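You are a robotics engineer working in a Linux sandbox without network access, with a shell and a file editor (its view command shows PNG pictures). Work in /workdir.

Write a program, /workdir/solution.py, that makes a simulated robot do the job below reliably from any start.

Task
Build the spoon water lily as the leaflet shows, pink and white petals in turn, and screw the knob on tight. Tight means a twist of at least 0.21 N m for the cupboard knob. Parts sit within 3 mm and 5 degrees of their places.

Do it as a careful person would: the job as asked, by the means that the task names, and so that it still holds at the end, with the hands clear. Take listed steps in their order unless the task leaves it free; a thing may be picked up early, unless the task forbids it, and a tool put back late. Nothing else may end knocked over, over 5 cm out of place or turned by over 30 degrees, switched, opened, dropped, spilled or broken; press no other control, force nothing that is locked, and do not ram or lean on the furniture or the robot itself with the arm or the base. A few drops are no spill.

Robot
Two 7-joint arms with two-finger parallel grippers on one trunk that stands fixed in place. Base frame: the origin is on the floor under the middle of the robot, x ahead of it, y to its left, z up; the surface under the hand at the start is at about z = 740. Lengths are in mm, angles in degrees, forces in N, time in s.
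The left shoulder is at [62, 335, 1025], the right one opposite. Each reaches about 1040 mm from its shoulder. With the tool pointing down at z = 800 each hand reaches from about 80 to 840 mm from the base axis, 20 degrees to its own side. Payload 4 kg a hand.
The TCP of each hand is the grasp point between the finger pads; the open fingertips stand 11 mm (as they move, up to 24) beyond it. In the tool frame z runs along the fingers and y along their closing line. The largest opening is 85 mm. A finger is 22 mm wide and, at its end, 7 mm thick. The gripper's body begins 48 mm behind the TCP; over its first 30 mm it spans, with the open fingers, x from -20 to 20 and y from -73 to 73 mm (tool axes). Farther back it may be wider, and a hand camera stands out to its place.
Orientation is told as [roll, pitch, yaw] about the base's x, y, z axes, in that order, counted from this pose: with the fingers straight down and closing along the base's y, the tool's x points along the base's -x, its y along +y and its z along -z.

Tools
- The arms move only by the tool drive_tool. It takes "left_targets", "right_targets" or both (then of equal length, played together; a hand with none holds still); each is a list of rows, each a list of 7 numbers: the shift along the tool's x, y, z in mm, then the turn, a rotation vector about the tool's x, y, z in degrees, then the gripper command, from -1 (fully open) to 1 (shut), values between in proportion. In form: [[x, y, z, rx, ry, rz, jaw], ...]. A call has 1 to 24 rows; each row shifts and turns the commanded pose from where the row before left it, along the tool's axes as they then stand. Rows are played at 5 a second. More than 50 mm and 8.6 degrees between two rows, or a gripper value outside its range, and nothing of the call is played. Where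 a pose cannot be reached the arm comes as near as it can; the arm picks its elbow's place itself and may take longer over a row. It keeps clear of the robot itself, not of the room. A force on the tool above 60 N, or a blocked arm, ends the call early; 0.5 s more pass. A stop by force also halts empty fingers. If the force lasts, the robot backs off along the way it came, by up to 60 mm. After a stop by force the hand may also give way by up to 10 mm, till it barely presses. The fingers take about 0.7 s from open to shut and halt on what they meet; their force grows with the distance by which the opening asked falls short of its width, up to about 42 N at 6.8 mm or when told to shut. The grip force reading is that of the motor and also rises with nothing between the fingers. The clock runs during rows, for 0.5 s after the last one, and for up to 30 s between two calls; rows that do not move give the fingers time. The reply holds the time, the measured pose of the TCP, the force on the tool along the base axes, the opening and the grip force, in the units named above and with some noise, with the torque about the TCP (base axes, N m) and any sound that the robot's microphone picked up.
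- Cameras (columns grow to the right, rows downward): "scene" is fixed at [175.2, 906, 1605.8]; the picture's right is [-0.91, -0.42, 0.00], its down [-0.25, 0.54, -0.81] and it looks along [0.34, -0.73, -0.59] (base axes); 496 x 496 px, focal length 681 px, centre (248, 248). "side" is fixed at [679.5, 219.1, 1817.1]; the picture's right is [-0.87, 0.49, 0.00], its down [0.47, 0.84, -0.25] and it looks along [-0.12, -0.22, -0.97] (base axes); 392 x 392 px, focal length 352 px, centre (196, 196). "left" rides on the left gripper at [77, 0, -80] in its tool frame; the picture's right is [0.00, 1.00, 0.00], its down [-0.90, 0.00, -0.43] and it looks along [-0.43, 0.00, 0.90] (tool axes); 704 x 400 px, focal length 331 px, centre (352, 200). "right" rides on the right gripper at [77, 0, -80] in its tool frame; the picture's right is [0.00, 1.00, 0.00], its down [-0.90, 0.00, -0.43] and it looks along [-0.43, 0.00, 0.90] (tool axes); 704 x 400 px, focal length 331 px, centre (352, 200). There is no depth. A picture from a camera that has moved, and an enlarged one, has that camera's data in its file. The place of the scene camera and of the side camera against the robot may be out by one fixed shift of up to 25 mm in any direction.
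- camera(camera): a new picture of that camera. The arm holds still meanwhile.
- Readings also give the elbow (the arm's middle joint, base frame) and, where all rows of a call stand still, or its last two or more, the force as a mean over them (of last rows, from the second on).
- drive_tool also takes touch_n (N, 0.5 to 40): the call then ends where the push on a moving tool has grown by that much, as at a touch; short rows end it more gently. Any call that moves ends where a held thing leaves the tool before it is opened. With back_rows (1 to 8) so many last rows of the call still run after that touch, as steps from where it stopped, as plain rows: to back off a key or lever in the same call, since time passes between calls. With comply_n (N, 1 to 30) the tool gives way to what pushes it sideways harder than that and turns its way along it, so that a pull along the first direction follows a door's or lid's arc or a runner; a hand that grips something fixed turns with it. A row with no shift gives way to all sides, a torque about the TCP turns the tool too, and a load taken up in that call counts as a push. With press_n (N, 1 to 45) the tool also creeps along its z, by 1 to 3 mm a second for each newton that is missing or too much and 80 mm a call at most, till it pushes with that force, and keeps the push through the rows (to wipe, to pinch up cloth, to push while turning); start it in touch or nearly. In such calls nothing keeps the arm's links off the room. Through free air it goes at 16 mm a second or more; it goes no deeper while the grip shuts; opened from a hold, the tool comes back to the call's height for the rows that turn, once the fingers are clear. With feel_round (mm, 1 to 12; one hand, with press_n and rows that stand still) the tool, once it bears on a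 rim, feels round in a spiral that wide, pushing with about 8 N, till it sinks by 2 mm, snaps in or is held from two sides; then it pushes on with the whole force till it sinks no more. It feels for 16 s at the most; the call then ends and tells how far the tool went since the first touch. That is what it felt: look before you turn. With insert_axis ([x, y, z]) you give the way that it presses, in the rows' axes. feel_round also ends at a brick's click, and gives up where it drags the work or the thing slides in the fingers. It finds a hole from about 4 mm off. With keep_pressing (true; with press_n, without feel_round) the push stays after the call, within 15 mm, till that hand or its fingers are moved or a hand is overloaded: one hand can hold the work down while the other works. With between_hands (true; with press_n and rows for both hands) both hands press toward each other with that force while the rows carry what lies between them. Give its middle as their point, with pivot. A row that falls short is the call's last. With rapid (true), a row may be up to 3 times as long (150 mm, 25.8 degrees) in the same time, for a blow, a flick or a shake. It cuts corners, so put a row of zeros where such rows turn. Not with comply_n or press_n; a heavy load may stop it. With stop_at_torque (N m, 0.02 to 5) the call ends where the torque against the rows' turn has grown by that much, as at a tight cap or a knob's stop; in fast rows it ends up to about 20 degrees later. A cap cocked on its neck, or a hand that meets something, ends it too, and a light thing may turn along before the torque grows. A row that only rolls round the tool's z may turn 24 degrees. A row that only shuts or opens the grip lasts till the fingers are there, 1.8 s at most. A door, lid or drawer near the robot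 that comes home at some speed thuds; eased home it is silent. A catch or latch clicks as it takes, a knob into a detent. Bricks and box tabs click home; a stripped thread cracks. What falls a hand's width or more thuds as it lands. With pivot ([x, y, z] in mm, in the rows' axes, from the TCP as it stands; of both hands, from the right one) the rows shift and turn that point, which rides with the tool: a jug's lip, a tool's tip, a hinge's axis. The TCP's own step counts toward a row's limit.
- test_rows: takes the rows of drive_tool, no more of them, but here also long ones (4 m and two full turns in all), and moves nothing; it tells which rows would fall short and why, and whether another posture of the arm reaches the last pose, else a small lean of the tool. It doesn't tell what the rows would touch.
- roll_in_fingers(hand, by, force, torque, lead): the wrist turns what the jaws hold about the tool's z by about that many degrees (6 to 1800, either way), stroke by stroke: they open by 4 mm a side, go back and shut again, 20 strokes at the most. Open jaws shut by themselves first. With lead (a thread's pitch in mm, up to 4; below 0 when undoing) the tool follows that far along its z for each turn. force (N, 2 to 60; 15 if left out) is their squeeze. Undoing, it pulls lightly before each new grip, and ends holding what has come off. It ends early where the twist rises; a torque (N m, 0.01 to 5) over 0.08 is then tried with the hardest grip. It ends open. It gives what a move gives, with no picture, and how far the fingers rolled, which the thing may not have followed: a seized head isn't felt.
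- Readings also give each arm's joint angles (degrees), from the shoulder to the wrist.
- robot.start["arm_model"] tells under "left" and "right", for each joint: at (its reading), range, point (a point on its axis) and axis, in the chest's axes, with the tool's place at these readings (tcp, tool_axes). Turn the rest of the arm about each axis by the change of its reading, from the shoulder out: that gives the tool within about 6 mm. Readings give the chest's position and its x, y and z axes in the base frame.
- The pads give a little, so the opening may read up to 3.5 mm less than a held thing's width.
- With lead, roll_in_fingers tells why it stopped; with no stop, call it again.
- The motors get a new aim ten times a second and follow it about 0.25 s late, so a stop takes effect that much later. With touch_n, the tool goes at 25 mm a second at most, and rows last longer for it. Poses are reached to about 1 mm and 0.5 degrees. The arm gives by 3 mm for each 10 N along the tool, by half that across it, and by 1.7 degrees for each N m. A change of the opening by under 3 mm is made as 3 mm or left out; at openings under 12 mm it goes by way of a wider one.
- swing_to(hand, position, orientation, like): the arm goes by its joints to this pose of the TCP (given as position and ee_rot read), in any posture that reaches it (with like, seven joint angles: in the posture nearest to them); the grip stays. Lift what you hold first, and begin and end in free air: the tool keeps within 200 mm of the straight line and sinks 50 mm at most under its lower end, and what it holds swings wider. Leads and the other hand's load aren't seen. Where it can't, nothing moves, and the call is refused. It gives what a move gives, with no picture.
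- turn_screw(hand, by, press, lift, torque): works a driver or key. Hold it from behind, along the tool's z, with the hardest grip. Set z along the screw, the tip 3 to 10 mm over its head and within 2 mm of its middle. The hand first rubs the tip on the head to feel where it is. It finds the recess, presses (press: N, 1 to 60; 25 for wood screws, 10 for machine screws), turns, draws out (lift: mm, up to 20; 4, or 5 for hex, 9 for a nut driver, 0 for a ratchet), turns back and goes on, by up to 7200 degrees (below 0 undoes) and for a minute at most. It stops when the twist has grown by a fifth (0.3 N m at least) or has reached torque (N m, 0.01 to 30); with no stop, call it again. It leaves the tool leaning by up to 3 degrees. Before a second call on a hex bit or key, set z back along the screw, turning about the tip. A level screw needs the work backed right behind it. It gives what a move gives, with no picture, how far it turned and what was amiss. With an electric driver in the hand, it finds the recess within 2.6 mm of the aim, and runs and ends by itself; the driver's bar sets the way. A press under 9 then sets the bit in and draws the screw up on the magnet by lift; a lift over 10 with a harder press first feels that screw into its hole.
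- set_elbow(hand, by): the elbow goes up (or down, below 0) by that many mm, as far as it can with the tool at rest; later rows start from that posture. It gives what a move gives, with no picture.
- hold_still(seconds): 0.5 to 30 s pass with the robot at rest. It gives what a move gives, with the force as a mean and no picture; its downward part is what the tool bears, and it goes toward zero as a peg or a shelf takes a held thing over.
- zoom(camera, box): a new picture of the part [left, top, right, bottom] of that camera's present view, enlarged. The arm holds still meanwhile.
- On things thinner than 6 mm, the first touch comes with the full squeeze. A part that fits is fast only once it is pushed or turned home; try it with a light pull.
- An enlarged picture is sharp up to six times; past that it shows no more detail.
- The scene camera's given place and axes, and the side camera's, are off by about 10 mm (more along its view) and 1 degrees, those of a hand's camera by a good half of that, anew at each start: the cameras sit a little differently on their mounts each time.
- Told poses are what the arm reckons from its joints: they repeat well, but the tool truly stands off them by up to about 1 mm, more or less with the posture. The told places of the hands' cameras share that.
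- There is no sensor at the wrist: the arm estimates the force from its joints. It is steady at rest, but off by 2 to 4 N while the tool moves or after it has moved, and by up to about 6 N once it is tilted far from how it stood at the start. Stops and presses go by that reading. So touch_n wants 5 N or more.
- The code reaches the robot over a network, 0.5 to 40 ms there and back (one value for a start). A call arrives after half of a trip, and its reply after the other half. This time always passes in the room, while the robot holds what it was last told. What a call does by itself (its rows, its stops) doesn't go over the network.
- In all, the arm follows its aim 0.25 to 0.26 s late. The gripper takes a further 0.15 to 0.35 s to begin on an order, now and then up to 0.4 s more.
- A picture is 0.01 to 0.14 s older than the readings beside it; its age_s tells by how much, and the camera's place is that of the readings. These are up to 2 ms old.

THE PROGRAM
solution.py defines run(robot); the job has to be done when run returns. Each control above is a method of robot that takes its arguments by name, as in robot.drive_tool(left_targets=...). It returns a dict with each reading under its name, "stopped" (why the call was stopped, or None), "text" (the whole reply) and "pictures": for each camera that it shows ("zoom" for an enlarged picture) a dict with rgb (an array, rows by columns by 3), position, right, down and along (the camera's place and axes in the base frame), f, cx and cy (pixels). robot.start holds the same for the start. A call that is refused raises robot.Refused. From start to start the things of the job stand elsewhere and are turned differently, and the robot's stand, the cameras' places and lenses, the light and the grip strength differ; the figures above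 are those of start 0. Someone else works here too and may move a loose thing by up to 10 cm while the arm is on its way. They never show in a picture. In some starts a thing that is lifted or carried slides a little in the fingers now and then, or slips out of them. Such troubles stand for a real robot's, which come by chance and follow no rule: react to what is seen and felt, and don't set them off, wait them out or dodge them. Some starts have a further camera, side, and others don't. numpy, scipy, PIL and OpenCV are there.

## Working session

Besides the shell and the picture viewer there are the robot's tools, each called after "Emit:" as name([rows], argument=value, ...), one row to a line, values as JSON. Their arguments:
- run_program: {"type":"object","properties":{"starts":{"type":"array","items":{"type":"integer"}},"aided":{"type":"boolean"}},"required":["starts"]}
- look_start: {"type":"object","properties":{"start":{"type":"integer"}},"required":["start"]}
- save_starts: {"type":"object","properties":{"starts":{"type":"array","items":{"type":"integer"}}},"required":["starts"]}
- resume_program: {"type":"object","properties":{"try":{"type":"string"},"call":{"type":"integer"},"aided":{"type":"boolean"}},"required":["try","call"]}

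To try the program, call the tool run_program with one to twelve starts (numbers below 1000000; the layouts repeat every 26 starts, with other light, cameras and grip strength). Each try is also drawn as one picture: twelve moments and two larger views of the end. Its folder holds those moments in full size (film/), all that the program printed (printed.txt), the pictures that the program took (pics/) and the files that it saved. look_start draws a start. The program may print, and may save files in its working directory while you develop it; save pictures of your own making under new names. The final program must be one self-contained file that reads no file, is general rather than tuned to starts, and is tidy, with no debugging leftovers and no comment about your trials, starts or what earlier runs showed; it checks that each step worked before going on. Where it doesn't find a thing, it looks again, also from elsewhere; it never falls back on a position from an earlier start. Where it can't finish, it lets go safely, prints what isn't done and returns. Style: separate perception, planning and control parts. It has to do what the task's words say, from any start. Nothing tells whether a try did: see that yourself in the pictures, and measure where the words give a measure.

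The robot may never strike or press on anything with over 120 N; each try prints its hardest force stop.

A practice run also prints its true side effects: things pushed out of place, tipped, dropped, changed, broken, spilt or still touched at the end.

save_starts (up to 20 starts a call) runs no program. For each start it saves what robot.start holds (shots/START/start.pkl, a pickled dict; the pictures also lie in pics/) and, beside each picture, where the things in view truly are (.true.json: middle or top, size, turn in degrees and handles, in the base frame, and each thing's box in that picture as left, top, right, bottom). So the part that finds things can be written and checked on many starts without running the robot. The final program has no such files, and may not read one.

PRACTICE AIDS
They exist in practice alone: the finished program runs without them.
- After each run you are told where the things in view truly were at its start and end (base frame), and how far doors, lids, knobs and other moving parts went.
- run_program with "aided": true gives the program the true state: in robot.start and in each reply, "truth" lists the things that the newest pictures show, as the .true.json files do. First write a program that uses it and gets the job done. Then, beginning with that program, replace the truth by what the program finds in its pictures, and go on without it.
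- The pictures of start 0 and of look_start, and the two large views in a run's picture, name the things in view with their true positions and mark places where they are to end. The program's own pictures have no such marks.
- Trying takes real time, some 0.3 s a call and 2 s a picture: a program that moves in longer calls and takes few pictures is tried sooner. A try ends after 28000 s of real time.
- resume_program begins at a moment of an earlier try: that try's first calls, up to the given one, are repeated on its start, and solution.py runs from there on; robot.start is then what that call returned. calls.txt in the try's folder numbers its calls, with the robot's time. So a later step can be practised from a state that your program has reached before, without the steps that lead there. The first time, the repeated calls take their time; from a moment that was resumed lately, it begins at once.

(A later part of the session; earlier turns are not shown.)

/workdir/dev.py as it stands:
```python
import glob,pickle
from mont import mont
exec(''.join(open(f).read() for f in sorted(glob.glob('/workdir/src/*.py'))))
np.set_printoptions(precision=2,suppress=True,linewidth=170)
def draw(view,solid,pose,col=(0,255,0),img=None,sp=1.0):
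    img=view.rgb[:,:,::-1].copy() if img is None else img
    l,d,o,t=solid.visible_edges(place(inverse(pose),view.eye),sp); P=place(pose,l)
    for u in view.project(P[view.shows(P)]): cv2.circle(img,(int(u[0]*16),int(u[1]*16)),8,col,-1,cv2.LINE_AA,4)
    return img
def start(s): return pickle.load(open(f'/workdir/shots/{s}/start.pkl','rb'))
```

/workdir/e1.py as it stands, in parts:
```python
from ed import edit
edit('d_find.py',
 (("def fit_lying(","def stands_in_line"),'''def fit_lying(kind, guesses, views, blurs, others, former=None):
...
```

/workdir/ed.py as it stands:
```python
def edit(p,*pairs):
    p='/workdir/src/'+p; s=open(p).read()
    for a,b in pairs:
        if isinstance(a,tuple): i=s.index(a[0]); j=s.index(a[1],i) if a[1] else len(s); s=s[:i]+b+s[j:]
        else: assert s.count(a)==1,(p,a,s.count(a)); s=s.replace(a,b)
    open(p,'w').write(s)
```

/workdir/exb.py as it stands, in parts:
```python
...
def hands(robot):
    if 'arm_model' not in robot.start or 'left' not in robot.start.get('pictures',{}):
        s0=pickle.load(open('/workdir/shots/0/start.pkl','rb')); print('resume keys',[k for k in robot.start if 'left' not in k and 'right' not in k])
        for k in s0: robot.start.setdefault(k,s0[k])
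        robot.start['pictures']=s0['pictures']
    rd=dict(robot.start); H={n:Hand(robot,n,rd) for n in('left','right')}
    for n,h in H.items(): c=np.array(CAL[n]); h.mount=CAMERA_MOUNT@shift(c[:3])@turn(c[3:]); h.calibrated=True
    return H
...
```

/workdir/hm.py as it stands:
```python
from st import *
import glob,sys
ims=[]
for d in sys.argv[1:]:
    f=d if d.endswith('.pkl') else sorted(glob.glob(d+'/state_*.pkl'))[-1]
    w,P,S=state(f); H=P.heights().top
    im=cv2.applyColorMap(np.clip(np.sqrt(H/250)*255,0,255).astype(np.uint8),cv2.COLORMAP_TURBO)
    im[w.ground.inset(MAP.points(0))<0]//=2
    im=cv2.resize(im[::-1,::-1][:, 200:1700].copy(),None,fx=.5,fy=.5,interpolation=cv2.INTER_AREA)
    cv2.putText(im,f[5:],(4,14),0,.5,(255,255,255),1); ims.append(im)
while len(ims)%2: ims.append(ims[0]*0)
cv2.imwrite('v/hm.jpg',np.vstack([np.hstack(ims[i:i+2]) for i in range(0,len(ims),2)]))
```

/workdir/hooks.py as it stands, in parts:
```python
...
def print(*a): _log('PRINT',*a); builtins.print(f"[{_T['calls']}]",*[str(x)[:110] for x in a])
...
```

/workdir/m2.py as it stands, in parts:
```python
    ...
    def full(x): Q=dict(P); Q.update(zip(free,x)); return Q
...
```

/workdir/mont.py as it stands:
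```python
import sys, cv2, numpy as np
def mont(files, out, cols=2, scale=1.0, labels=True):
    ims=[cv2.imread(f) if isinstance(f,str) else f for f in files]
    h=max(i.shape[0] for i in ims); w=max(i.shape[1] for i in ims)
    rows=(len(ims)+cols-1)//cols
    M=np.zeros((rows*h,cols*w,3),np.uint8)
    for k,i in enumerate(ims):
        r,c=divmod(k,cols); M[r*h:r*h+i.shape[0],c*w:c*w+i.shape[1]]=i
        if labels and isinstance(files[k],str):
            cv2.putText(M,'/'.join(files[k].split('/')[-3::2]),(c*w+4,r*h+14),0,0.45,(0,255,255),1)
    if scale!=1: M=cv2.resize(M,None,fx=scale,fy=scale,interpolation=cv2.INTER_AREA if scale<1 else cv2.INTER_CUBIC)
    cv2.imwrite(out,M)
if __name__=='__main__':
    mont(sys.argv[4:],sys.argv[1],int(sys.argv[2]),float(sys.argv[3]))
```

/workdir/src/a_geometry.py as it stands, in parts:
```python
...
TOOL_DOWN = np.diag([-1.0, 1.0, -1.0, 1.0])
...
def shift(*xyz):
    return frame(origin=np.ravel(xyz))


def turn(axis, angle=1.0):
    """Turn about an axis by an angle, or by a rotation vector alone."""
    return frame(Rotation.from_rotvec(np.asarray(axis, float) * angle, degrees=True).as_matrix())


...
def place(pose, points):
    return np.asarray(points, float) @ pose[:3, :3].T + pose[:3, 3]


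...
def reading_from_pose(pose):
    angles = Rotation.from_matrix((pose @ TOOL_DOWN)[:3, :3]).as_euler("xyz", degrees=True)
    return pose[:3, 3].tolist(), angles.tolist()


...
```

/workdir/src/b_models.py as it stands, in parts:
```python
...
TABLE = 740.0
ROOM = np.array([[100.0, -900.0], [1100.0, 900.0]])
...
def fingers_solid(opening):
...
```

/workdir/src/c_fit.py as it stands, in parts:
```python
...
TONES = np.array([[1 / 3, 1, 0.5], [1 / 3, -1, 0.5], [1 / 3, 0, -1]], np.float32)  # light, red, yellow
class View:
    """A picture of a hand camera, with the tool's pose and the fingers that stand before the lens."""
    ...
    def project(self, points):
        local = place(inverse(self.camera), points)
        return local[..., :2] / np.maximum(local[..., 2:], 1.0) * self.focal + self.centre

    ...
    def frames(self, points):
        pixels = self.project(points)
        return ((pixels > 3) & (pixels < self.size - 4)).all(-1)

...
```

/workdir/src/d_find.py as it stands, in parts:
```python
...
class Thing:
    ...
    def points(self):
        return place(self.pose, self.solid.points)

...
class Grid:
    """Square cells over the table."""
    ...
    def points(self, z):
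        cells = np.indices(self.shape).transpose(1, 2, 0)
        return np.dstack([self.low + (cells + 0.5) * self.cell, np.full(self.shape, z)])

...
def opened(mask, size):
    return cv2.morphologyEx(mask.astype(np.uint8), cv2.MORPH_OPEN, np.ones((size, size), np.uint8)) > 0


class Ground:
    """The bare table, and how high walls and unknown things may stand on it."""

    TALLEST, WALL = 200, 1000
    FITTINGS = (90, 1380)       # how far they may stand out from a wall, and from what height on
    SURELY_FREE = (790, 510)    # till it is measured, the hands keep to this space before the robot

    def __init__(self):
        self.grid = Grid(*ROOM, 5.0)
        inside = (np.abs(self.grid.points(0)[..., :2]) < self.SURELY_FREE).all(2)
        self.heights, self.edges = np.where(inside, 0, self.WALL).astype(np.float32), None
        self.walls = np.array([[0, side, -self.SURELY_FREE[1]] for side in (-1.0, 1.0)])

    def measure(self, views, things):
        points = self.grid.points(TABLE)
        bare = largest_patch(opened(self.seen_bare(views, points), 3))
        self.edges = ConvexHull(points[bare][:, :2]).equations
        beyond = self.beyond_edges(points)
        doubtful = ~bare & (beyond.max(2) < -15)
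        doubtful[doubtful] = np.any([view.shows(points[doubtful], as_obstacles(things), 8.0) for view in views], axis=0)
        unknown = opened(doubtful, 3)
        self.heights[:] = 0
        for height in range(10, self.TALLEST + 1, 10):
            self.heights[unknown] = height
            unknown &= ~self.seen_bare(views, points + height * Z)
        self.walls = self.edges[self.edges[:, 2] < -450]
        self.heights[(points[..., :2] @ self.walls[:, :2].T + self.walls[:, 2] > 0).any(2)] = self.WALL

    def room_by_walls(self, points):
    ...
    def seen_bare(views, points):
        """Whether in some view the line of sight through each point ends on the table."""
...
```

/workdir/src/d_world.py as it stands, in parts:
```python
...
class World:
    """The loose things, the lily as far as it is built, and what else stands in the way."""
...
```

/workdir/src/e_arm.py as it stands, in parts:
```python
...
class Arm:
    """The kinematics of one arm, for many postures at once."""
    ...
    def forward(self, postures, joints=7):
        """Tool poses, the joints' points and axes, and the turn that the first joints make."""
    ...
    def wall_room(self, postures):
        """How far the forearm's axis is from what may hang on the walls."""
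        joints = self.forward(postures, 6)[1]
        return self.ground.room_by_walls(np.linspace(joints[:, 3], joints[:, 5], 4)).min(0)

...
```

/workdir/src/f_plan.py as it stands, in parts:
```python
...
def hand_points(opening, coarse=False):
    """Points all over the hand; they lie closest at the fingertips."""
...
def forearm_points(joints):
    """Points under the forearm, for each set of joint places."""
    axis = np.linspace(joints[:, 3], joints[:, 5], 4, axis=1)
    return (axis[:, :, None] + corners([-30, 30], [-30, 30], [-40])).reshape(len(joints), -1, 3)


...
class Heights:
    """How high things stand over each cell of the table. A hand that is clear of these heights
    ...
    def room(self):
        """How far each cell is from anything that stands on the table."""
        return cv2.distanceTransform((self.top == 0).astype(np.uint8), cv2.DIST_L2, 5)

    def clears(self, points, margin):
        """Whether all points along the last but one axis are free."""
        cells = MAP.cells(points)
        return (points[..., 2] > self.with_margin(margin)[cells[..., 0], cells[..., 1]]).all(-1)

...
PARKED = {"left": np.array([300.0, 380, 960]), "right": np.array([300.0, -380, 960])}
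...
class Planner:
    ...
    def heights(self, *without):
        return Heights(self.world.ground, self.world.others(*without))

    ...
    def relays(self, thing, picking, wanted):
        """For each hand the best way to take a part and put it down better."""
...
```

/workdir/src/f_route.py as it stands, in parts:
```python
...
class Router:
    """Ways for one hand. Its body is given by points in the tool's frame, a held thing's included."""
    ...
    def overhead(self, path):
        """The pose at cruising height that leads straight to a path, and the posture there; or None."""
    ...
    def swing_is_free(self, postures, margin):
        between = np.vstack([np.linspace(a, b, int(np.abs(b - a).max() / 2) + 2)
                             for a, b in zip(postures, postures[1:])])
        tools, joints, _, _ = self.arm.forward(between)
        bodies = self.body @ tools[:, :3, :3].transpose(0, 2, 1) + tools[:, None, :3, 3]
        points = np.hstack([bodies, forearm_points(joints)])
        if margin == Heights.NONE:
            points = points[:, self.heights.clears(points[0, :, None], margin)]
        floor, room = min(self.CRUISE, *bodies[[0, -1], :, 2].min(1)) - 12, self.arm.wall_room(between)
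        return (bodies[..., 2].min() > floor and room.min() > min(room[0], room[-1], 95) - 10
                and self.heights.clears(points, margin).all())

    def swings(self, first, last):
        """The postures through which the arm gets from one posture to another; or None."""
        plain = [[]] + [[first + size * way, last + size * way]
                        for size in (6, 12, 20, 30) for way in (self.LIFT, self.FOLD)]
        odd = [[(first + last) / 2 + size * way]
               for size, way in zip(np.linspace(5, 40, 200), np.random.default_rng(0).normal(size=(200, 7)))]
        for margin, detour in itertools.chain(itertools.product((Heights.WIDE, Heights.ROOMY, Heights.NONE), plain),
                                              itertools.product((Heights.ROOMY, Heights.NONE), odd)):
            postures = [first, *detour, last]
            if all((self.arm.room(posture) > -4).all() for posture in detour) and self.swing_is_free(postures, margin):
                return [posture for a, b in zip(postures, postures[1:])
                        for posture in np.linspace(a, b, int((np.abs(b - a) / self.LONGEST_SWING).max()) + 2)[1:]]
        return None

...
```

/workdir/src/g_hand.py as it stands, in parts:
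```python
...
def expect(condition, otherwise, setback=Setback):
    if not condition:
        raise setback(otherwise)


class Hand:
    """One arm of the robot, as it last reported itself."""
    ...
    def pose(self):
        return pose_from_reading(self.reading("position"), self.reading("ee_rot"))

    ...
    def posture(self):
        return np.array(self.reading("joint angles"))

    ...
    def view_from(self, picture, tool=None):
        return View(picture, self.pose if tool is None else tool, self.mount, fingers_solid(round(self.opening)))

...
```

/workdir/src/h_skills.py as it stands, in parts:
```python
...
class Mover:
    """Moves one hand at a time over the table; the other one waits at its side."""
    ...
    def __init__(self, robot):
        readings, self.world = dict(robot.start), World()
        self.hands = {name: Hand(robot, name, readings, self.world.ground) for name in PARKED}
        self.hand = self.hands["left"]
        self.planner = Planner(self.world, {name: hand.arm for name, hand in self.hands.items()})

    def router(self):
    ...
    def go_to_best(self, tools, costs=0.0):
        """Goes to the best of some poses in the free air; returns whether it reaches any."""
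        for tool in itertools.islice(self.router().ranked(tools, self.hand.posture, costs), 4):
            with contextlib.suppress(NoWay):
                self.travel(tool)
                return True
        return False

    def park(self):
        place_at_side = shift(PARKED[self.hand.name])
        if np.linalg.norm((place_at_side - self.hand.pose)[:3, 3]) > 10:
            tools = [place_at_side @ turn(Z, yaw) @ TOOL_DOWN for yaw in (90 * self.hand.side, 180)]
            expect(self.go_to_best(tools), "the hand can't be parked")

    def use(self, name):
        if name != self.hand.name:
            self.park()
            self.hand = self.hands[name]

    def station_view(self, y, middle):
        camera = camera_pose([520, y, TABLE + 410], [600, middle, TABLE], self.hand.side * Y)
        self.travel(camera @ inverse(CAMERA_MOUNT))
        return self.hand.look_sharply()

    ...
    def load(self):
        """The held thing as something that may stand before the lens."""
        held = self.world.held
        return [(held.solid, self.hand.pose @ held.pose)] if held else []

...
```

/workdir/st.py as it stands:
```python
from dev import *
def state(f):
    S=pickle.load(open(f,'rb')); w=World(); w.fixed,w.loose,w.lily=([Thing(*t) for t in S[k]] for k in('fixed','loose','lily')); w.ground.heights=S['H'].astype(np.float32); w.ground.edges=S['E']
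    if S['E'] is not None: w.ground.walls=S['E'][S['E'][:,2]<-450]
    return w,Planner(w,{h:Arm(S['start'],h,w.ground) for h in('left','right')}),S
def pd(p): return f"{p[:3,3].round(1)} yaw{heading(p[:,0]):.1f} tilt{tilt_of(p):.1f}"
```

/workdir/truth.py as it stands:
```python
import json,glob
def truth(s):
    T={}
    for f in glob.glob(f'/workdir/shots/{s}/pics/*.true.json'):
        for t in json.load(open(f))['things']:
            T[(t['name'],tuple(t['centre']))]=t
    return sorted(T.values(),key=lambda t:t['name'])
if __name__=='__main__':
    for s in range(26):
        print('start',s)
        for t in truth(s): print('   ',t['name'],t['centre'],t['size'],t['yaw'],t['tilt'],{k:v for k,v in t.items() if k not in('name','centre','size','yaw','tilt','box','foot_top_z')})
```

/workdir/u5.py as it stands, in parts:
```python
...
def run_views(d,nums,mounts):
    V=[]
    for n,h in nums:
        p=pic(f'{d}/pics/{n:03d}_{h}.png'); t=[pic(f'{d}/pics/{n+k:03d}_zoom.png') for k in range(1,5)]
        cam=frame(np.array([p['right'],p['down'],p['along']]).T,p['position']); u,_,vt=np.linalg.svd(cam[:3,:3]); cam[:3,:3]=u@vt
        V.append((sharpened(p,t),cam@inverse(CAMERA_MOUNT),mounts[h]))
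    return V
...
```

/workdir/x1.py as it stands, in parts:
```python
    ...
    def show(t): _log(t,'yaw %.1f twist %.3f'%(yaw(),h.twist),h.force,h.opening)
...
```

View /workdir/v/m.jpg

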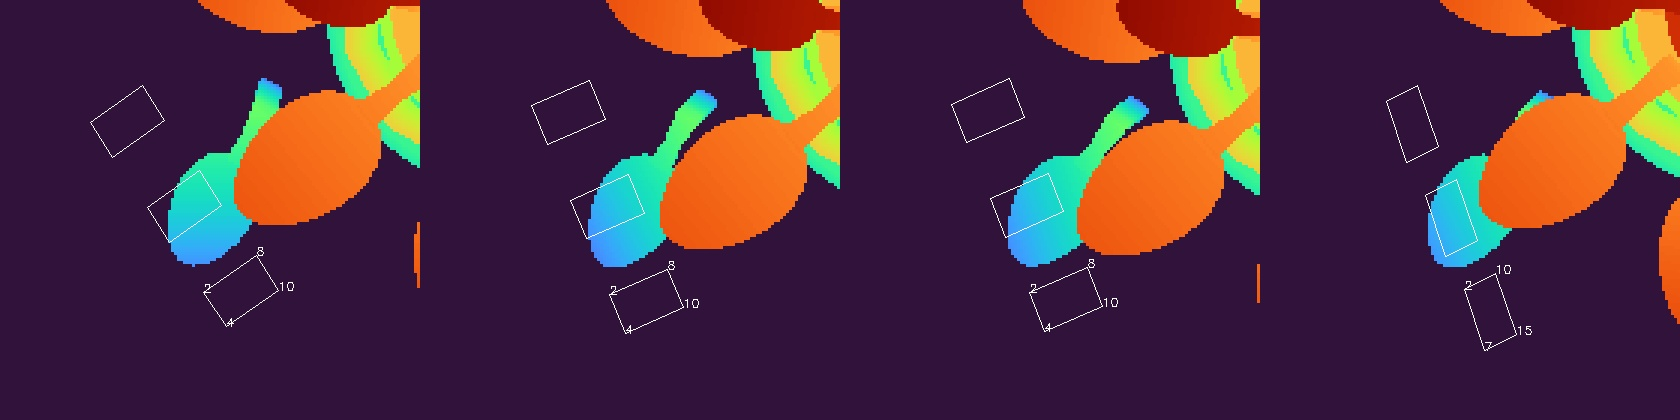

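```bash
cd /workdir && grep -E "disc" runs/043_start65/log.txt | head -8 | cut -c1-200; sed -n '/^\[1527 /,/^\[1824 /p' runs/043_start65/log.txt | cut -c1-160 | head -12; ls runs/043_start65/pics | grep -E "^(15[3-9]|16[0-3])[0-9]_(right|left).png" | tr '\n' ' '
```

```text
[1505 2155s] TAKE right disc [ 853.  -273.6  740.5] yaw2.3 tilt0.0 pitch-17 roll-10 w52 lean20 direct slot None cost 0.9
[1547 2211s]    look_over [ 832. -274.  750.] ['disc']  
[1563 2224s]    look_over [ 962. -274.  750.] ['disc']  
[1581 2237s]    look_over [ 832. -144.  750.] ['disc']  
[1595 2246s]    look_over [ 702. -274.  750.] ['disc']  
[1610 2257s]    look_over [ 832. -404.  750.] ['disc']  
[1628 2273s]    look_over [530. 643. 740.] ['disc']  
[1644 2284s]    look_over [622. 645. 740.] ['disc']  
[1527 2192s]    call drive_tool {} stopped: stopped in row 4 (right hand): the held thing left the tool {} [829.7, -275.4, 901.5] [-0.4, -0.6, -1.7] 34.8 [0.14,
[1527 2194s] PRINT Trying again: a move was stopped: stopped in row 4 (right hand): the held thing left the tool; the commanded pose is now the measured one.
[1527 2194s]    at right [   1.   60.    3.   37.  -14.   66. -145.] [ 830. -275.  902.] open 34.8
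[1547 2211s]    look_over [ 832. -274.  750.] ['disc']  
[1563 2224s]    look_over [ 962. -274.  750.] ['disc']  
[1581 2237s]    look_over [ 832. -144.  750.] ['disc']  
[1595 2246s]    look_over [ 702. -274.  750.] ['disc']  
[1610 2257s]    look_over [ 832. -404.  750.] ['disc']  
[1628 2273s]    look_over [530. 643. 740.] ['disc']  
[1644 2284s]    look_over [622. 645. 740.] ['disc']  
[1651 2287s]    look_over [529. 731. 740.] ['disc']  
[1658 2290s]    look_over [621. 715. 740.] ['disc']  
1530_right.png 1578_right.png 1600_right.png 1608_right.png 1617_right.png 1625_right.png 1635_right.png 
```

```bash
cd /workdir && python mont.py v/m.jpg 3 0.8 runs/043_start65/pics/{1578,1600,1608,1617,1625,1635}_right.png; ls runs/043_start65/film
```

```text
00_0s.png
01_84s.png
02_285s.png
03_556s.png
04_947s.png
05_1309s.png
06_2001s.png
07_2726s.png
08_3350s.png
09_3910s.png
10_4806s.png
11_5335s.png
```

View /workdir/v/m.jpg

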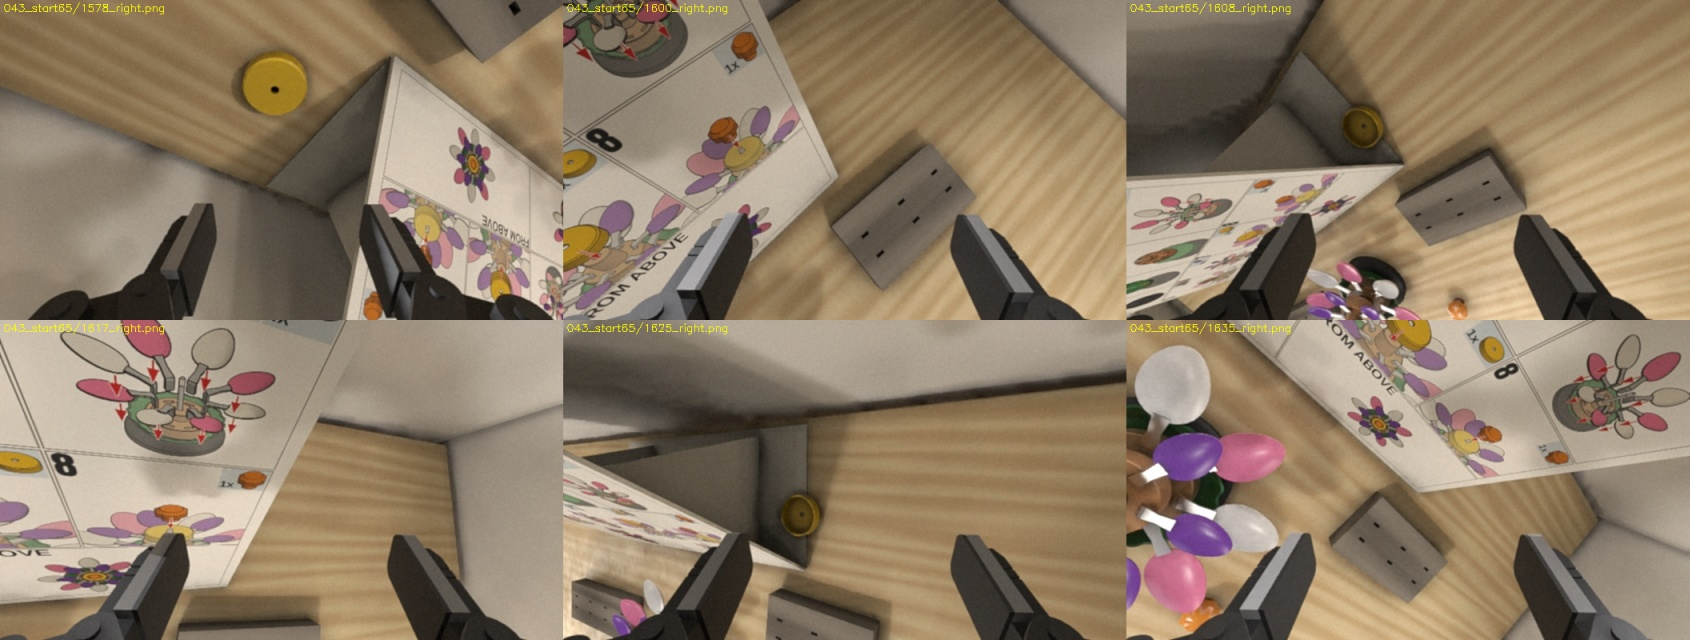

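Emit:
save_starts(starts=[100,101,102,103,104,105,106,107,108,109,110,111,112,113,114,115,116,117,118,119])

```text
shots/100: start.pkl, pics/000_scene.true.json, pics/000_right.true.json, pics/000_left.true.json, pics/000_side.true.json
shots/101: start.pkl, pics/000_scene.true.json, pics/000_right.true.json, pics/000_left.true.json, pics/000_side.true.json
shots/102: start.pkl, pics/000_scene.true.json, pics/000_right.true.json, pics/000_left.true.json, pics/000_side.true.json
shots/103: start.pkl, pics/000_scene.true.json, pics/000_right.true.json, pics/000_left.true.json, pics/000_side.true.json
shots/104: start.pkl, pics/000_scene.true.json, pics/000_right.true.json, pics/000_left.true.json, pics/000_side.true.json
shots/105: start.pkl, pics/000_scene.true.json, pics/000_right.true.json, pics/000_left.true.json, pics/000_side.true.json
shots/106: start.pkl, pics/000_scene.true.json, pics/000_right.true.json, pics/000_left.true.json, pics/000_side.true.json
shots/107: start.pkl, pics/000_scene.true.json, pics/000_right.true.json, pics/000_left.true.json, pics/000_side.true.json
shots/108: start.pkl, pics/000_scene.true.json, pics/000_right.true.json, pics/000_left.true.json, pics/000_side.true.json
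shots/109: start.pkl, pics/000_scene.true.json, pics/000_right.true.json, pics/000_left.true.json, pics/000_side.true.json
shots/110: start.pkl, pics/000_scene.true.json, pics/000_right.true.json, pics/000_left.true.json, pics/000_side.true.json
shots/111: start.pkl, pics/000_scene.true.json, pics/000_right.true.json, pics/000_left.true.json, pics/000_side.true.json
shots/112: start.pkl, pics/000_scene.true.json, pics/000_right.true.json, pics/000_left.true.json, pics/000_side.true.json
shots/113: start.pkl, pics/000_scene.true.json, pics/000_right.true.json, pics/000_left.true.json, pics/000_side.true.json
shots/114: start.pkl, pics/000_scene.true.json, pics/000_right.true.json, pics/000_left.true.json, pics/000_side.true.json
shots/115: start.pkl, pics/000_scene.true.json, pics/000_right.true.json, pics/000_left.true.json, pics/000_side.true.json
shots/116: start.pkl, pics/000_scene.true.json, pics/000_right.true.json, pics/000_left.true.json, pics/000_side.true.json
shots/117: start.pkl, pics/000_scene.true.json, pics/000_right.true.json, pics/000_left.true.json, pics/000_side.true.json
shots/118: start.pkl, pics/000_scene.true.json, pics/000_right.true.json, pics/000_left.true.json, pics/000_side.true.json
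shots/119: start.pkl, pics/000_scene.true.json, pics/000_right.true.json, pics/000_left.true.json, pics/000_side.true.json
```

Emit:
save_starts(starts=[120,121,122,123,124,125,126,127,128,129,130,131,132,133,134,135,136,137,75,67])

```text
shots/120: start.pkl, pics/000_scene.true.json, pics/000_right.true.json, pics/000_left.true.json, pics/000_side.true.json
shots/121: start.pkl, pics/000_scene.true.json, pics/000_right.true.json, pics/000_left.true.json, pics/000_side.true.json
shots/122: start.pkl, pics/000_scene.true.json, pics/000_right.true.json, pics/000_left.true.json, pics/000_side.true.json
shots/123: start.pkl, pics/000_scene.true.json, pics/000_right.true.json, pics/000_left.true.json, pics/000_side.true.json
shots/124: start.pkl, pics/000_scene.true.json, pics/000_right.true.json, pics/000_left.true.json, pics/000_side.true.json
shots/125: start.pkl, pics/000_scene.true.json, pics/000_right.true.json, pics/000_left.true.json, pics/000_side.true.json
shots/126: start.pkl, pics/000_scene.true.json, pics/000_right.true.json, pics/000_left.true.json, pics/000_side.true.json
shots/127: start.pkl, pics/000_scene.true.json, pics/000_right.true.json, pics/000_left.true.json, pics/000_side.true.json
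shots/128: start.pkl, pics/000_scene.true.json, pics/000_right.true.json, pics/000_left.true.json, pics/000_side.true.json
shots/129: start.pkl, pics/000_scene.true.json, pics/000_right.true.json, pics/000_left.true.json, pics/000_side.true.json
shots/130: start.pkl, pics/000_scene.true.json, pics/000_right.true.json, pics/000_left.true.json, pics/000_side.true.json
shots/131: start.pkl, pics/000_scene.true.json, pics/000_right.true.json, pics/000_left.true.json, pics/000_side.true.json
shots/132: start.pkl, pics/000_scene.true.json, pics/000_right.true.json, pics/000_left.true.json, pics/000_side.true.json
shots/133: start.pkl, pics/000_scene.true.json, pics/000_right.true.json, pics/000_left.true.json, pics/000_side.true.json
shots/134: start.pkl, pics/000_scene.true.json, pics/000_right.true.json, pics/000_left.true.json, pics/000_side.true.json
shots/135: start.pkl, pics/000_scene.true.json, pics/000_right.true.json, pics/000_left.true.json, pics/000_side.true.json
shots/136: start.pkl, pics/000_scene.true.json, pics/000_right.true.json, pics/000_left.true.json, pics/000_side.true.json
shots/137: start.pkl, pics/000_scene.true.json, pics/000_right.true.json, pics/000_left.true.json, pics/000_side.true.json
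shots/75: start.pkl, pics/000_scene.true.json, pics/000_right.true.json, pics/000_left.true.json, pics/000_side.true.json
shots/67: start.pkl, pics/000_scene.true.json, pics/000_right.true.json, pics/000_left.true.json, pics/000_side.true.json
```

```bash
cd /workdir
cat > w3.py <<'EOF'
from dev import *
import glob
for f in sorted(glob.glob('shots/*/start.pkl'),key=lambda f:int(f.split('/')[1])):
    S=pickle.load(open(f,'rb')); 
    odd=[h for h in('left','right') if S[h+'_joint angles'][1]<0 or abs(S[h+'_joint angles'][2])>90 or abs(S[h+'_elbow'][1])>440]
    for h in odd: print(f.split('/')[1],h,np.round(S[h+'_joint angles']),np.round(S[h+'_position']),np.round(S[h+'_elbow']))
EOF
python w3.py
```

```text
4 right [-36.  31. -75.  81.  30.  91. 143.] [ 474. -267. 1087.] [ 225. -460. 1389.]
6 left [-48.  39. -91.  91.  39.  90. 136.] [ 449.  307. 1050.] [ 226.  529. 1357.]
8 left [-47.  30. -78.  94.  30.  81. 146.] [ 447.  310. 1036.] [ 191.  488. 1392.]
9 left [-30.  30. -66.  86.  28.  82. 144.] [ 481.  253. 1039.] [ 233.  442. 1392.]
14 right [-46.  23. -90.  84.  23.  95. 139.] [ 392. -240. 1136.] [ 161. -452. 1415.]
15 left [-36.  37. -76.  74.  36.  94. 147.] [ 514.  311. 1080.] [ 255.  487. 1364.]
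16 right [-51.  37. -91.  92.  37.  89. 139.] [ 441. -318. 1053.] [ 208. -530. 1364.]
19 left [-36.  39. -76.  82.  38.  87. 141.] [ 507.  288. 1035.] [ 266.  489. 1356.]
20 left [-38.  24. -85.  83.  24.  94. 135.] [ 404.  219. 1128.] [ 185.  444. 1410.]
26 right [-40.  37. -82.  91.  37.  84. 136.] [ 466. -279. 1028.] [ 243. -499. 1364.]
29 left [135. -36.  76.  92.  35.  96. 122.] [ 400.  227. 1097.] [ 237.  493. 1370.]
37 left [-36.  25. -84.  83.  25.  94. 134.] [ 408.  212. 1122.] [ 194.  442. 1408.]
38 right [-35.  34. -77.  84.  33.  88. 139.] [ 478. -259. 1060.] [ 244. -470. 1377.]
41 left [-40.  26. -87.  86.  26.  92. 134.] [ 403.  221. 1111.] [ 192.  453. 1405.]
42 right [-48.  33. -86.  87.  33.  90. 143.] [ 448. -307. 1079.] [ 201. -502. 1382.]
75 left [128. -39.  85.  94.  39.  90. 136.] [ 451.  304. 1051.] [ 228.  527. 1357.]
100 left [-39.  32. -96.  88.  33.  95. 126.] [ 402.  223. 1104.] [ 223.  480. 1383.]
104 right [-36.  34. -79.  84.  34.  89. 139.] [ 475. -265. 1065.] [ 241. -475. 1376.]
105 right [-29.  31. -66.  85.  29.  82. 142.] [ 485. -246. 1037.] [ 242. -442. 1388.]
118 right [-48.  33. -87.  88.  33.  90. 142.] [ 447. -309. 1076.] [ 202. -506. 1380.]
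124 left [-32.  30. -66.  87.  27.  81. 144.] [ 479.  257. 1038.] [ 229.  445. 1393.]
130 right [-49.  32. -87.  87.  32.  91. 144.] [ 446. -312. 1082.] [ 196. -504. 1383.]
132 left [-37.  25. -84.  83.  25.  94. 135.] [ 406.  215. 1125.] [ 189.  441. 1410.]
135 left [132. -39.  87.  92.  39.  90. 134.] [ 461.  289. 1050.] [ 243.  517. 1354.]
136 left [140. -48.  83.  90.  47.  96. 125.] [ 477.  260. 1039.] [ 301.  519. 1314.]
137 left [131. -39.  68.  93.  36. 102. 120.] [ 386.  251. 1113.] [ 237.  520. 1356.]
```

```bash
cd /workdir && cat > e2.py <<'EOF'
from ed import edit
edit('f_route.py',
 ('''        floor, room = min(self.CRUISE, *bodies[[0, -1], :, 2].min(1)) - 12, self.arm.wall_room(between)
        return (bodies[..., 2].min() > floor and room.min() > min(room[0], room[-1], 95) - 10
                and self.heights.clears(points, margin).all())
''','''        floor, room = min(self.CRUISE, *bodies[[0, -1], :, 2].min(1)) - 12, self.arm.wall_room(between)
        return (bodies[..., 2].min() > floor and room.min() > min(room[0], room[-1], 95) - 25 + margin[0] / 2
                and self.heights.clears(points, margin).all())
'''),
 ('''        odd = [[(first + last) / 2 + size * way]
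               for size, way in zip(np.linspace(5, 40, 200), np.random.default_rng(0).normal(size=(200, 7)))]
''','''        chance = np.random.default_rng(0)
        odd = [[first + chance.uniform() * (last - first) + size * chance.normal(size=7)]
               for size in np.linspace(5, 40, 500)]
'''))
edit('h_skills.py',
 (('    def park(self):','    def use('),'''    def park(self):
        side = PARKED[self.hand.name]
        if np.linalg.norm((side - self.hand.pose[:3, 3])[:2]) > 10 or self.hand.pose[2, 3] < side[2] - 10:
            options = list(itertools.product((0, 50, 100), (90 * self.hand.side, 180)))
            tools = [shift(side + higher * Z) @ turn(Z, yaw) @ TOOL_DOWN for higher, yaw in options]
            expect(self.go_to_best(tools, np.array(options)[:, 0] / 100), "the hand can't be parked")

'''))
EOF
PYTHONPATH=/workdir python e2.py; cat > w4.py <<'EOF'
from dev import *
import glob,sys
class R0:
    class Refused(Exception): pass
    def __init__(s,S): s.start=S; s.log=[]
    def hold_still(s,**k): return {'stopped':None}
class Fake(Mover):
    pass
def play(self,rows,**k): return None
def swing(self,posture,target=None,halvings=3):
    T=self.arm.forward(posture[None])[0][0]; p,o=reading_from_pose(T)
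    J=self.arm.forward(np.linspace(self.posture,posture,15))[1]
    self.robot.log.append((self.name,np.abs(J[:,3:,1]).max(),np.abs(posture-self.posture).max()))
    self.readings.update({self.name+'_position':p,self.name+'_ee_rot':o,self.name+'_joint angles':posture.tolist()})
Hand.play=play; Hand.swing=swing; Hand.look_sharply=lambda s:None
for f in sorted(glob.glob('shots/*/start.pkl'),key=lambda f:int(f.split('/')[1])):
    S=pickle.load(open(f,'rb')); r=R0(S); M=Mover(r); t=time.time(); n=f.split('/')[1]
    try:
        for name,st in M.STATIONS.items():
            M.use(name)
            for s in [st[1],*st]: M.station_view(*s)
        e=[max(x[1] for x in r.log if x[0]==h) for h in('left','right')]
        if max(e)>505 or time.time()-t>3: print(n,'swings',len(r.log),np.round(e),'start',S['left_elbow'][1],S['right_elbow'][1],'%.1fs'%(time.time()-t))
    except Setback as e: print(n,'FAIL',e,M.hand.name,len(r.log),'%.1fs'%(time.time()-t))
EOF
head -5 dev.py; python w4.py
```

```text
import glob,pickle
from mont import mont
exec(''.join(open(f).read() for f in sorted(glob.glob('/workdir/src/*.py'))))
np.set_printoptions(precision=2,suppress=True,linewidth=170)
def draw(view,solid,pose,col=(0,255,0),img=None,sp=1.0):Traceback (most recent call last):
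  File "/workdir/w4.py", line 17, in <module>
    S=pickle.load(open(f,'rb')); r=R0(S); M=Mover(r); t=time.time(); n=f.split('/')[1]
                                                        ^^^^
NameError: name 'time' is not defined. Did you forget to import 'time'?
```

```bash
cd /workdir && sed -i 's/^import glob,sys/import glob,sys,time/' w4.py && timeout 560 python w4.py
```

```text
6 swings 19 [529. 380.] start 529.0 -324.9 0.4s
16 swings 23 [380. 530.] start 292.0 -530.1 0.4s
29 swings 23 [530. 380.] start 492.8 -307.0 0.4s
75 swings 24 [534. 380.] start 527.2 -256.8 1.0s
118 swings 22 [380. 506.] start 316.1 -505.9 0.5s
135 swings 24 [539. 380.] start 516.9 -304.9 0.9s
136 FAIL the hand can't be parked left 0 4.6s
137 swings 24 [539. 380.] start 520.1 -344.0 1.5s
```

```bash
cd /workdir && cat > w5.py <<'EOF'
from dev import *
S=pickle.load(open('shots/136/start.pkl','rb')); w=World(); arm=Arm(S,'left',w.ground); first=np.array(S['left_joint angles'])
R=Router(arm,hand_points(85,True),Heights(w.ground,[]))
t=shift(PARKED['left'])@turn(Z,90)@TOOL_DOWN; top=R.overhead([t]); print(top[1].round())
between=np.linspace(first,top[1],12); tools,j,_,_=arm.forward(between)
for b,tl,jj,wr in zip(between,tools,j,arm.wall_room(between)):
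    B=place(tl,R.body); F=forearm_points(jj[None])[0]; print(tl[:3,3].round(),jj[3].round(),round(wr),B[:,2].min().round(),R.heights.clears(B,Heights.NONE),R.heights.clears(F[:,None],Heights.NONE).astype(int))
EOF
python w5.py
```

```text
[-64.  -1. -50. 125.  -1.  56. 105.]
[ 478.  261. 1039.] [ 301.  519. 1314.] 55 1028.0 True [1 0 1 0 1 1 1 1 1 1 1 1 1 1 1 1]
[ 458.  306. 1093.] [ 216.  568. 1335.] 7 1075.0 True [0 0 0 0 1 0 1 0 1 1 1 1 1 1 1 1]
[ 428.  339. 1138.] [ 126.  583. 1355.] 0 1115.0 True [0 0 0 0 1 0 1 0 1 1 1 1 1 1 1 1]
[ 396.  355. 1168.] [  44.  567. 1372.] 0 1143.0 True [0 0 0 0 1 0 1 0 1 1 1 1 1 1 1 1]
[ 368.  359. 1180.] [ -21.  526. 1388.] 0 1155.0 True [1 0 1 0 1 1 1 1 1 1 1 1 1 1 1 1]
[ 350.  355. 1174.] [ -62.  470. 1402.] 0 1150.0 True [1 1 1 1 1 1 1 1 1 1 1 1 1 1 1 1]
[ 341.  352. 1152.] [ -77.  411. 1414.] 9 1129.0 True [1 1 1 1 1 1 1 1 1 1 1 1 1 1 1 1]
[ 337.  354. 1117.] [ -68.  358. 1425.] 62 1096.0 True [1 1 1 1 1 1 1 1 1 1 1 1 1 1 1 1]
[ 333.  361. 1075.] [ -43.  321. 1433.] 99 1057.0 True [1 1 1 1 1 1 1 1 1 1 1 1 1 1 1 1]
[ 325.  370. 1031.] [  -9.  302. 1439.] 113 1016.0 True [1 1 1 1 1 1 1 1 1 1 1 1 1 1 1 1]
[313. 377. 992.] [  24.  303. 1443.] 97 978.0 True [1 1 1 1 1 1 1 1 1 1 1 1 1 1 1 1]
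[300. 380. 960.] [  46.  320. 1445.] 79 949.0 True [1 1 1 1 1 1 1 1 1 1 1 1 1 1 1 1]
```

```bash
cd /workdir && cat > e3.py <<'EOF'
from ed import edit
edit('d_find.py',
 (('    SURELY_FREE = (790, 510)','    def measure('),'''    SURELY_FREE = (790, 510)    # the space ahead and to each side that the robot stands in

    def __init__(self):
        self.grid = Grid(*ROOM, 5.0)
        self.heights, self.edges, self.walls = np.zeros(self.grid.shape, np.float32), None, None

    def enclose(self, walls):
        self.walls = np.array(walls, float)
        self.heights[(self.grid.points(0)[..., :2] @ self.walls[:, :2].T + self.walls[:, 2] > 0).any(2)] = self.WALL

    def glance(self, views):
        """Till the table is measured, the arms keep to as much of its breadth as these views show."""
        (ahead, aside), points = self.SURELY_FREE, self.grid.points(TABLE)
        seen = points[opened(self.seen_bare(views, points), 9)][:, 1]
        self.enclose([[1, 0, -ahead]] + [[0, side, -np.max(side * seen - 25, initial=aside)] for side in (-1, 1)])

'''),
 ('''        self.walls = self.edges[self.edges[:, 2] < -450]
        self.heights[(points[..., :2] @ self.walls[:, :2].T + self.walls[:, 2] > 0).any(2)] = self.WALL
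''','''        self.enclose(self.edges[self.edges[:, 2] < -450])
'''))
edit('h_skills.py',
 ('''        self.hand = self.hands["left"]
''','''        self.hand = self.hands["left"]
        self.world.ground.glance([hand.view_from(hand.lens) for hand in self.hands.values()])
'''))
EOF
PYTHONPATH=/workdir python e3.py; cat sv.py | head -20; cat > w5.py <<'EOF'
from sv import *
for s in list(range(26))+[29,75,135,136,137]:
    class R0: start=pickle.load(open(f'shots/{s}/start.pkl','rb'))
    M=Mover(R0); g=M.world.ground; r=None
    if s<26:
        E=load(s).ground.edges; ys=np.arange(-900,0,1.); P=np.c_[np.full(len(ys),450.),ys]; r=ys[((P@E[:,:2].T+E[:,2])<0).all(1)].min()
    print(s,g.walls[1:,2],r,end=' | ')
EOF
python w5.py; timeout 500 python w4.py
```

```text
from p1 import *
from truth import truth
def views(s): return [View(p,t,m,fingers_solid(85)) for p,t,m in pickle.load(open(f'v/views{s}.pkl','rb'))]
MID={'teaspoon':[28.6,0,17.5],'pink spoon':[39.6,0,20],'white spoon':[39.6,0,20],'stand':[0,0,55.5],'tin':[0,0,8],'large hub':[0,0,16],'small hub':[0,0,21.5]}
NAME={'lily stand':['stand'],'tart tin':['tin'],'soup spoon':['pink spoon','white spoon']}
def compare(s,w):
    out=[]
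    for t in truth(s):
        c=[x for x in w.loose if x.kind in NAME.get(t['name'],[t['name']]) and x.kind in MID]
        if not c: continue
        d=[place(x.pose,MID[x.kind])-t['centre'] for x in c]; k=int(np.argmin(np.linalg.norm(d,axis=1))); x=c[k]
        dt=tilt_of(x.pose)-t['tilt']
        out.append((np.linalg.norm(d[k]),dt,x.kind,d[k].round(1).tolist(),t['centre'],t['tilt'],round(x.score,2)))
    return out
if __name__=='__main__':
    for s in range(26):
        w=load(s); o=compare(s,w); print(s,'med %.1f'%np.median([a[0] for a in o]),'minscore %.2f'%min(t.score for t in w.loose),[(round(a[1]),)+a[2:] for a in o if a[0]>3.5 or abs(a[1])>8],[(t.kind,round(tilt_of(t.pose))) for t in w.loose if tilt_of(t.pose)>40])
0 [-657.5 -617.5] -677.0 | 1 [-592.5 -727.5] -639.0 | 2 [-597.5 -707.5] -627.0 | 3 [-637.5 -777.5] -677.0 | 4 [-632.5 -732.5] -631.0 | 5 [-547.5 -742.5] -582.0 | 6 [-510.  -797.5] -530.0 | 7 [-510.  -787.5] -533.0 | 8 [-547.5 -792.5] -582.0 | 9 [-592.5 -707.5] -634.0 | 10 [-602.5 -682.5] -633.0 | 11 [-510.  -697.5] -535.0 | 12 [-697.5 -607.5] -727.0 | 13 [-547.5 -777.5] -578.0 | 14 [-707.5 -627.5] -716.0 | 15 [-552.5 -787.5] -582.0 | 16 [-657.5 -622.5] -672.0 | 17 [-537.5 -792.5] -581.0 | 18 [-552.5 -872.5] -582.0 | 19 [-510.  -782.5] -533.0 | 20 [-602.5 -727.5] -629.0 | 21 [-627.5 -722.5] -627.0 | 22 [-557.5 -772.5] -581.0 | 23 [-517.5 -862.5] -530.0 | 24 [-557.5 -737.5] -580.0 | 25 [-597.5 -687.5] -627.0 | 29 [-627.5 -797.5] None | 75 [-510.  -792.5] None | 135 [-557.5 -782.5] None | 136 [-510.  -762.5] None | 137 [-510.  -817.5] None | 6 swings 18 [529. 380.] start 529.0 -324.9 0.3s
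16 swings 15 [380. 530.] start 292.0 -530.1 0.3s
29 swings 16 [520. 380.] start 492.8 -307.0 0.3s
75 swings 19 [543. 380.] start 527.2 -256.8 0.3s
118 swings 14 [380. 506.] start 316.1 -505.9 0.3s
135 swings 16 [541. 380.] start 516.9 -304.9 0.3s
136 swings 19 [569. 380.] start 519.0 -289.0 0.3s
137 swings 19 [541. 380.] start 520.1 -344.0 0.3s
```

```bash
cd /workdir && sed -n 1,16p u5.py
```

```text
from sv import *
import json,sys
from PIL import Image
from st import state
def pic(f):
    j=json.load(open(f[:-4]+'.json')); j['rgb']=np.array(Image.open(f).convert('RGB')); return j
def run_views(d,nums,mounts):
    V=[]
    for n,h in nums:
        p=pic(f'{d}/pics/{n:03d}_{h}.png'); t=[pic(f'{d}/pics/{n+k:03d}_zoom.png') for k in range(1,5)]
        cam=frame(np.array([p['right'],p['down'],p['along']]).T,p['position']); u,_,vt=np.linalg.svd(cam[:3,:3]); cam[:3,:3]=u@vt
        V.append((sharpened(p,t),cam@inverse(CAMERA_MOUNT),mounts[h]))
    return V
if __name__=='__main__':
    w,_,S=state('runs/038_start38/state_0132.pkl')
    pickle.dump(run_views('runs/038_start38',[(60,'right'),(67,'right'),(75,'right'),(138,'left'),(145,'left'),(153,'left')],S['mounts']),open('v/views38.pkl','wb'))
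```

```bash
cd /workdir && cat > w6.py <<'EOF'
from u5 import *
w,_,S=state('runs/043_start67/state_0119.pkl')
V=[View(p,t,m,fingers_solid(85)) for p,t,m in run_views('runs/043_start67',[(51,'right'),(58,'right'),(66,'right'),(123,'left'),(131,'left'),(138,'left')],S['mounts'])]
ims=[]
for v in V[3:]:
    T=np.log(v.smooth)@TONES-v.table_tones; l,r,y=T.transpose(2,0,1)
    wood=(np.abs(r)<0.1)&(-0.12<y)&(y<0.22)&(l>-1.2)
    im=v.rgb[:,:,::-1].copy(); m=im.copy(); m[~wood]=(255,0,0); ims.append(np.vstack([im,m])[::2,::2])
    for p in ([275,380,740],[265,150,740]):
        u=v.project(np.array(p,float)).astype(int)
        if v.frames(np.array([p],float))[0]: print(p,v.rgb[u[1],u[0]],T[u[1],u[0]],v.table_tones)
cv2.imwrite('v/m.jpg',np.hstack(ims))
EOF
python w6.py
```

```text
[275, 380, 740] [254 255 207] [ 0.48 -0.17 -0.16] [5.04 0.17 0.36]
[275, 380, 740] [254 251 201] [ 0.42 -0.15 -0.12] [5.08 0.16 0.35]
[265, 150, 740] [255 244 192] [ 0.4  -0.12 -0.1 ] [5.08 0.16 0.35]
[265, 150, 740] [254 227 178] [ 0.24 -0.05 -0.06] [5.19 0.15 0.34]
```

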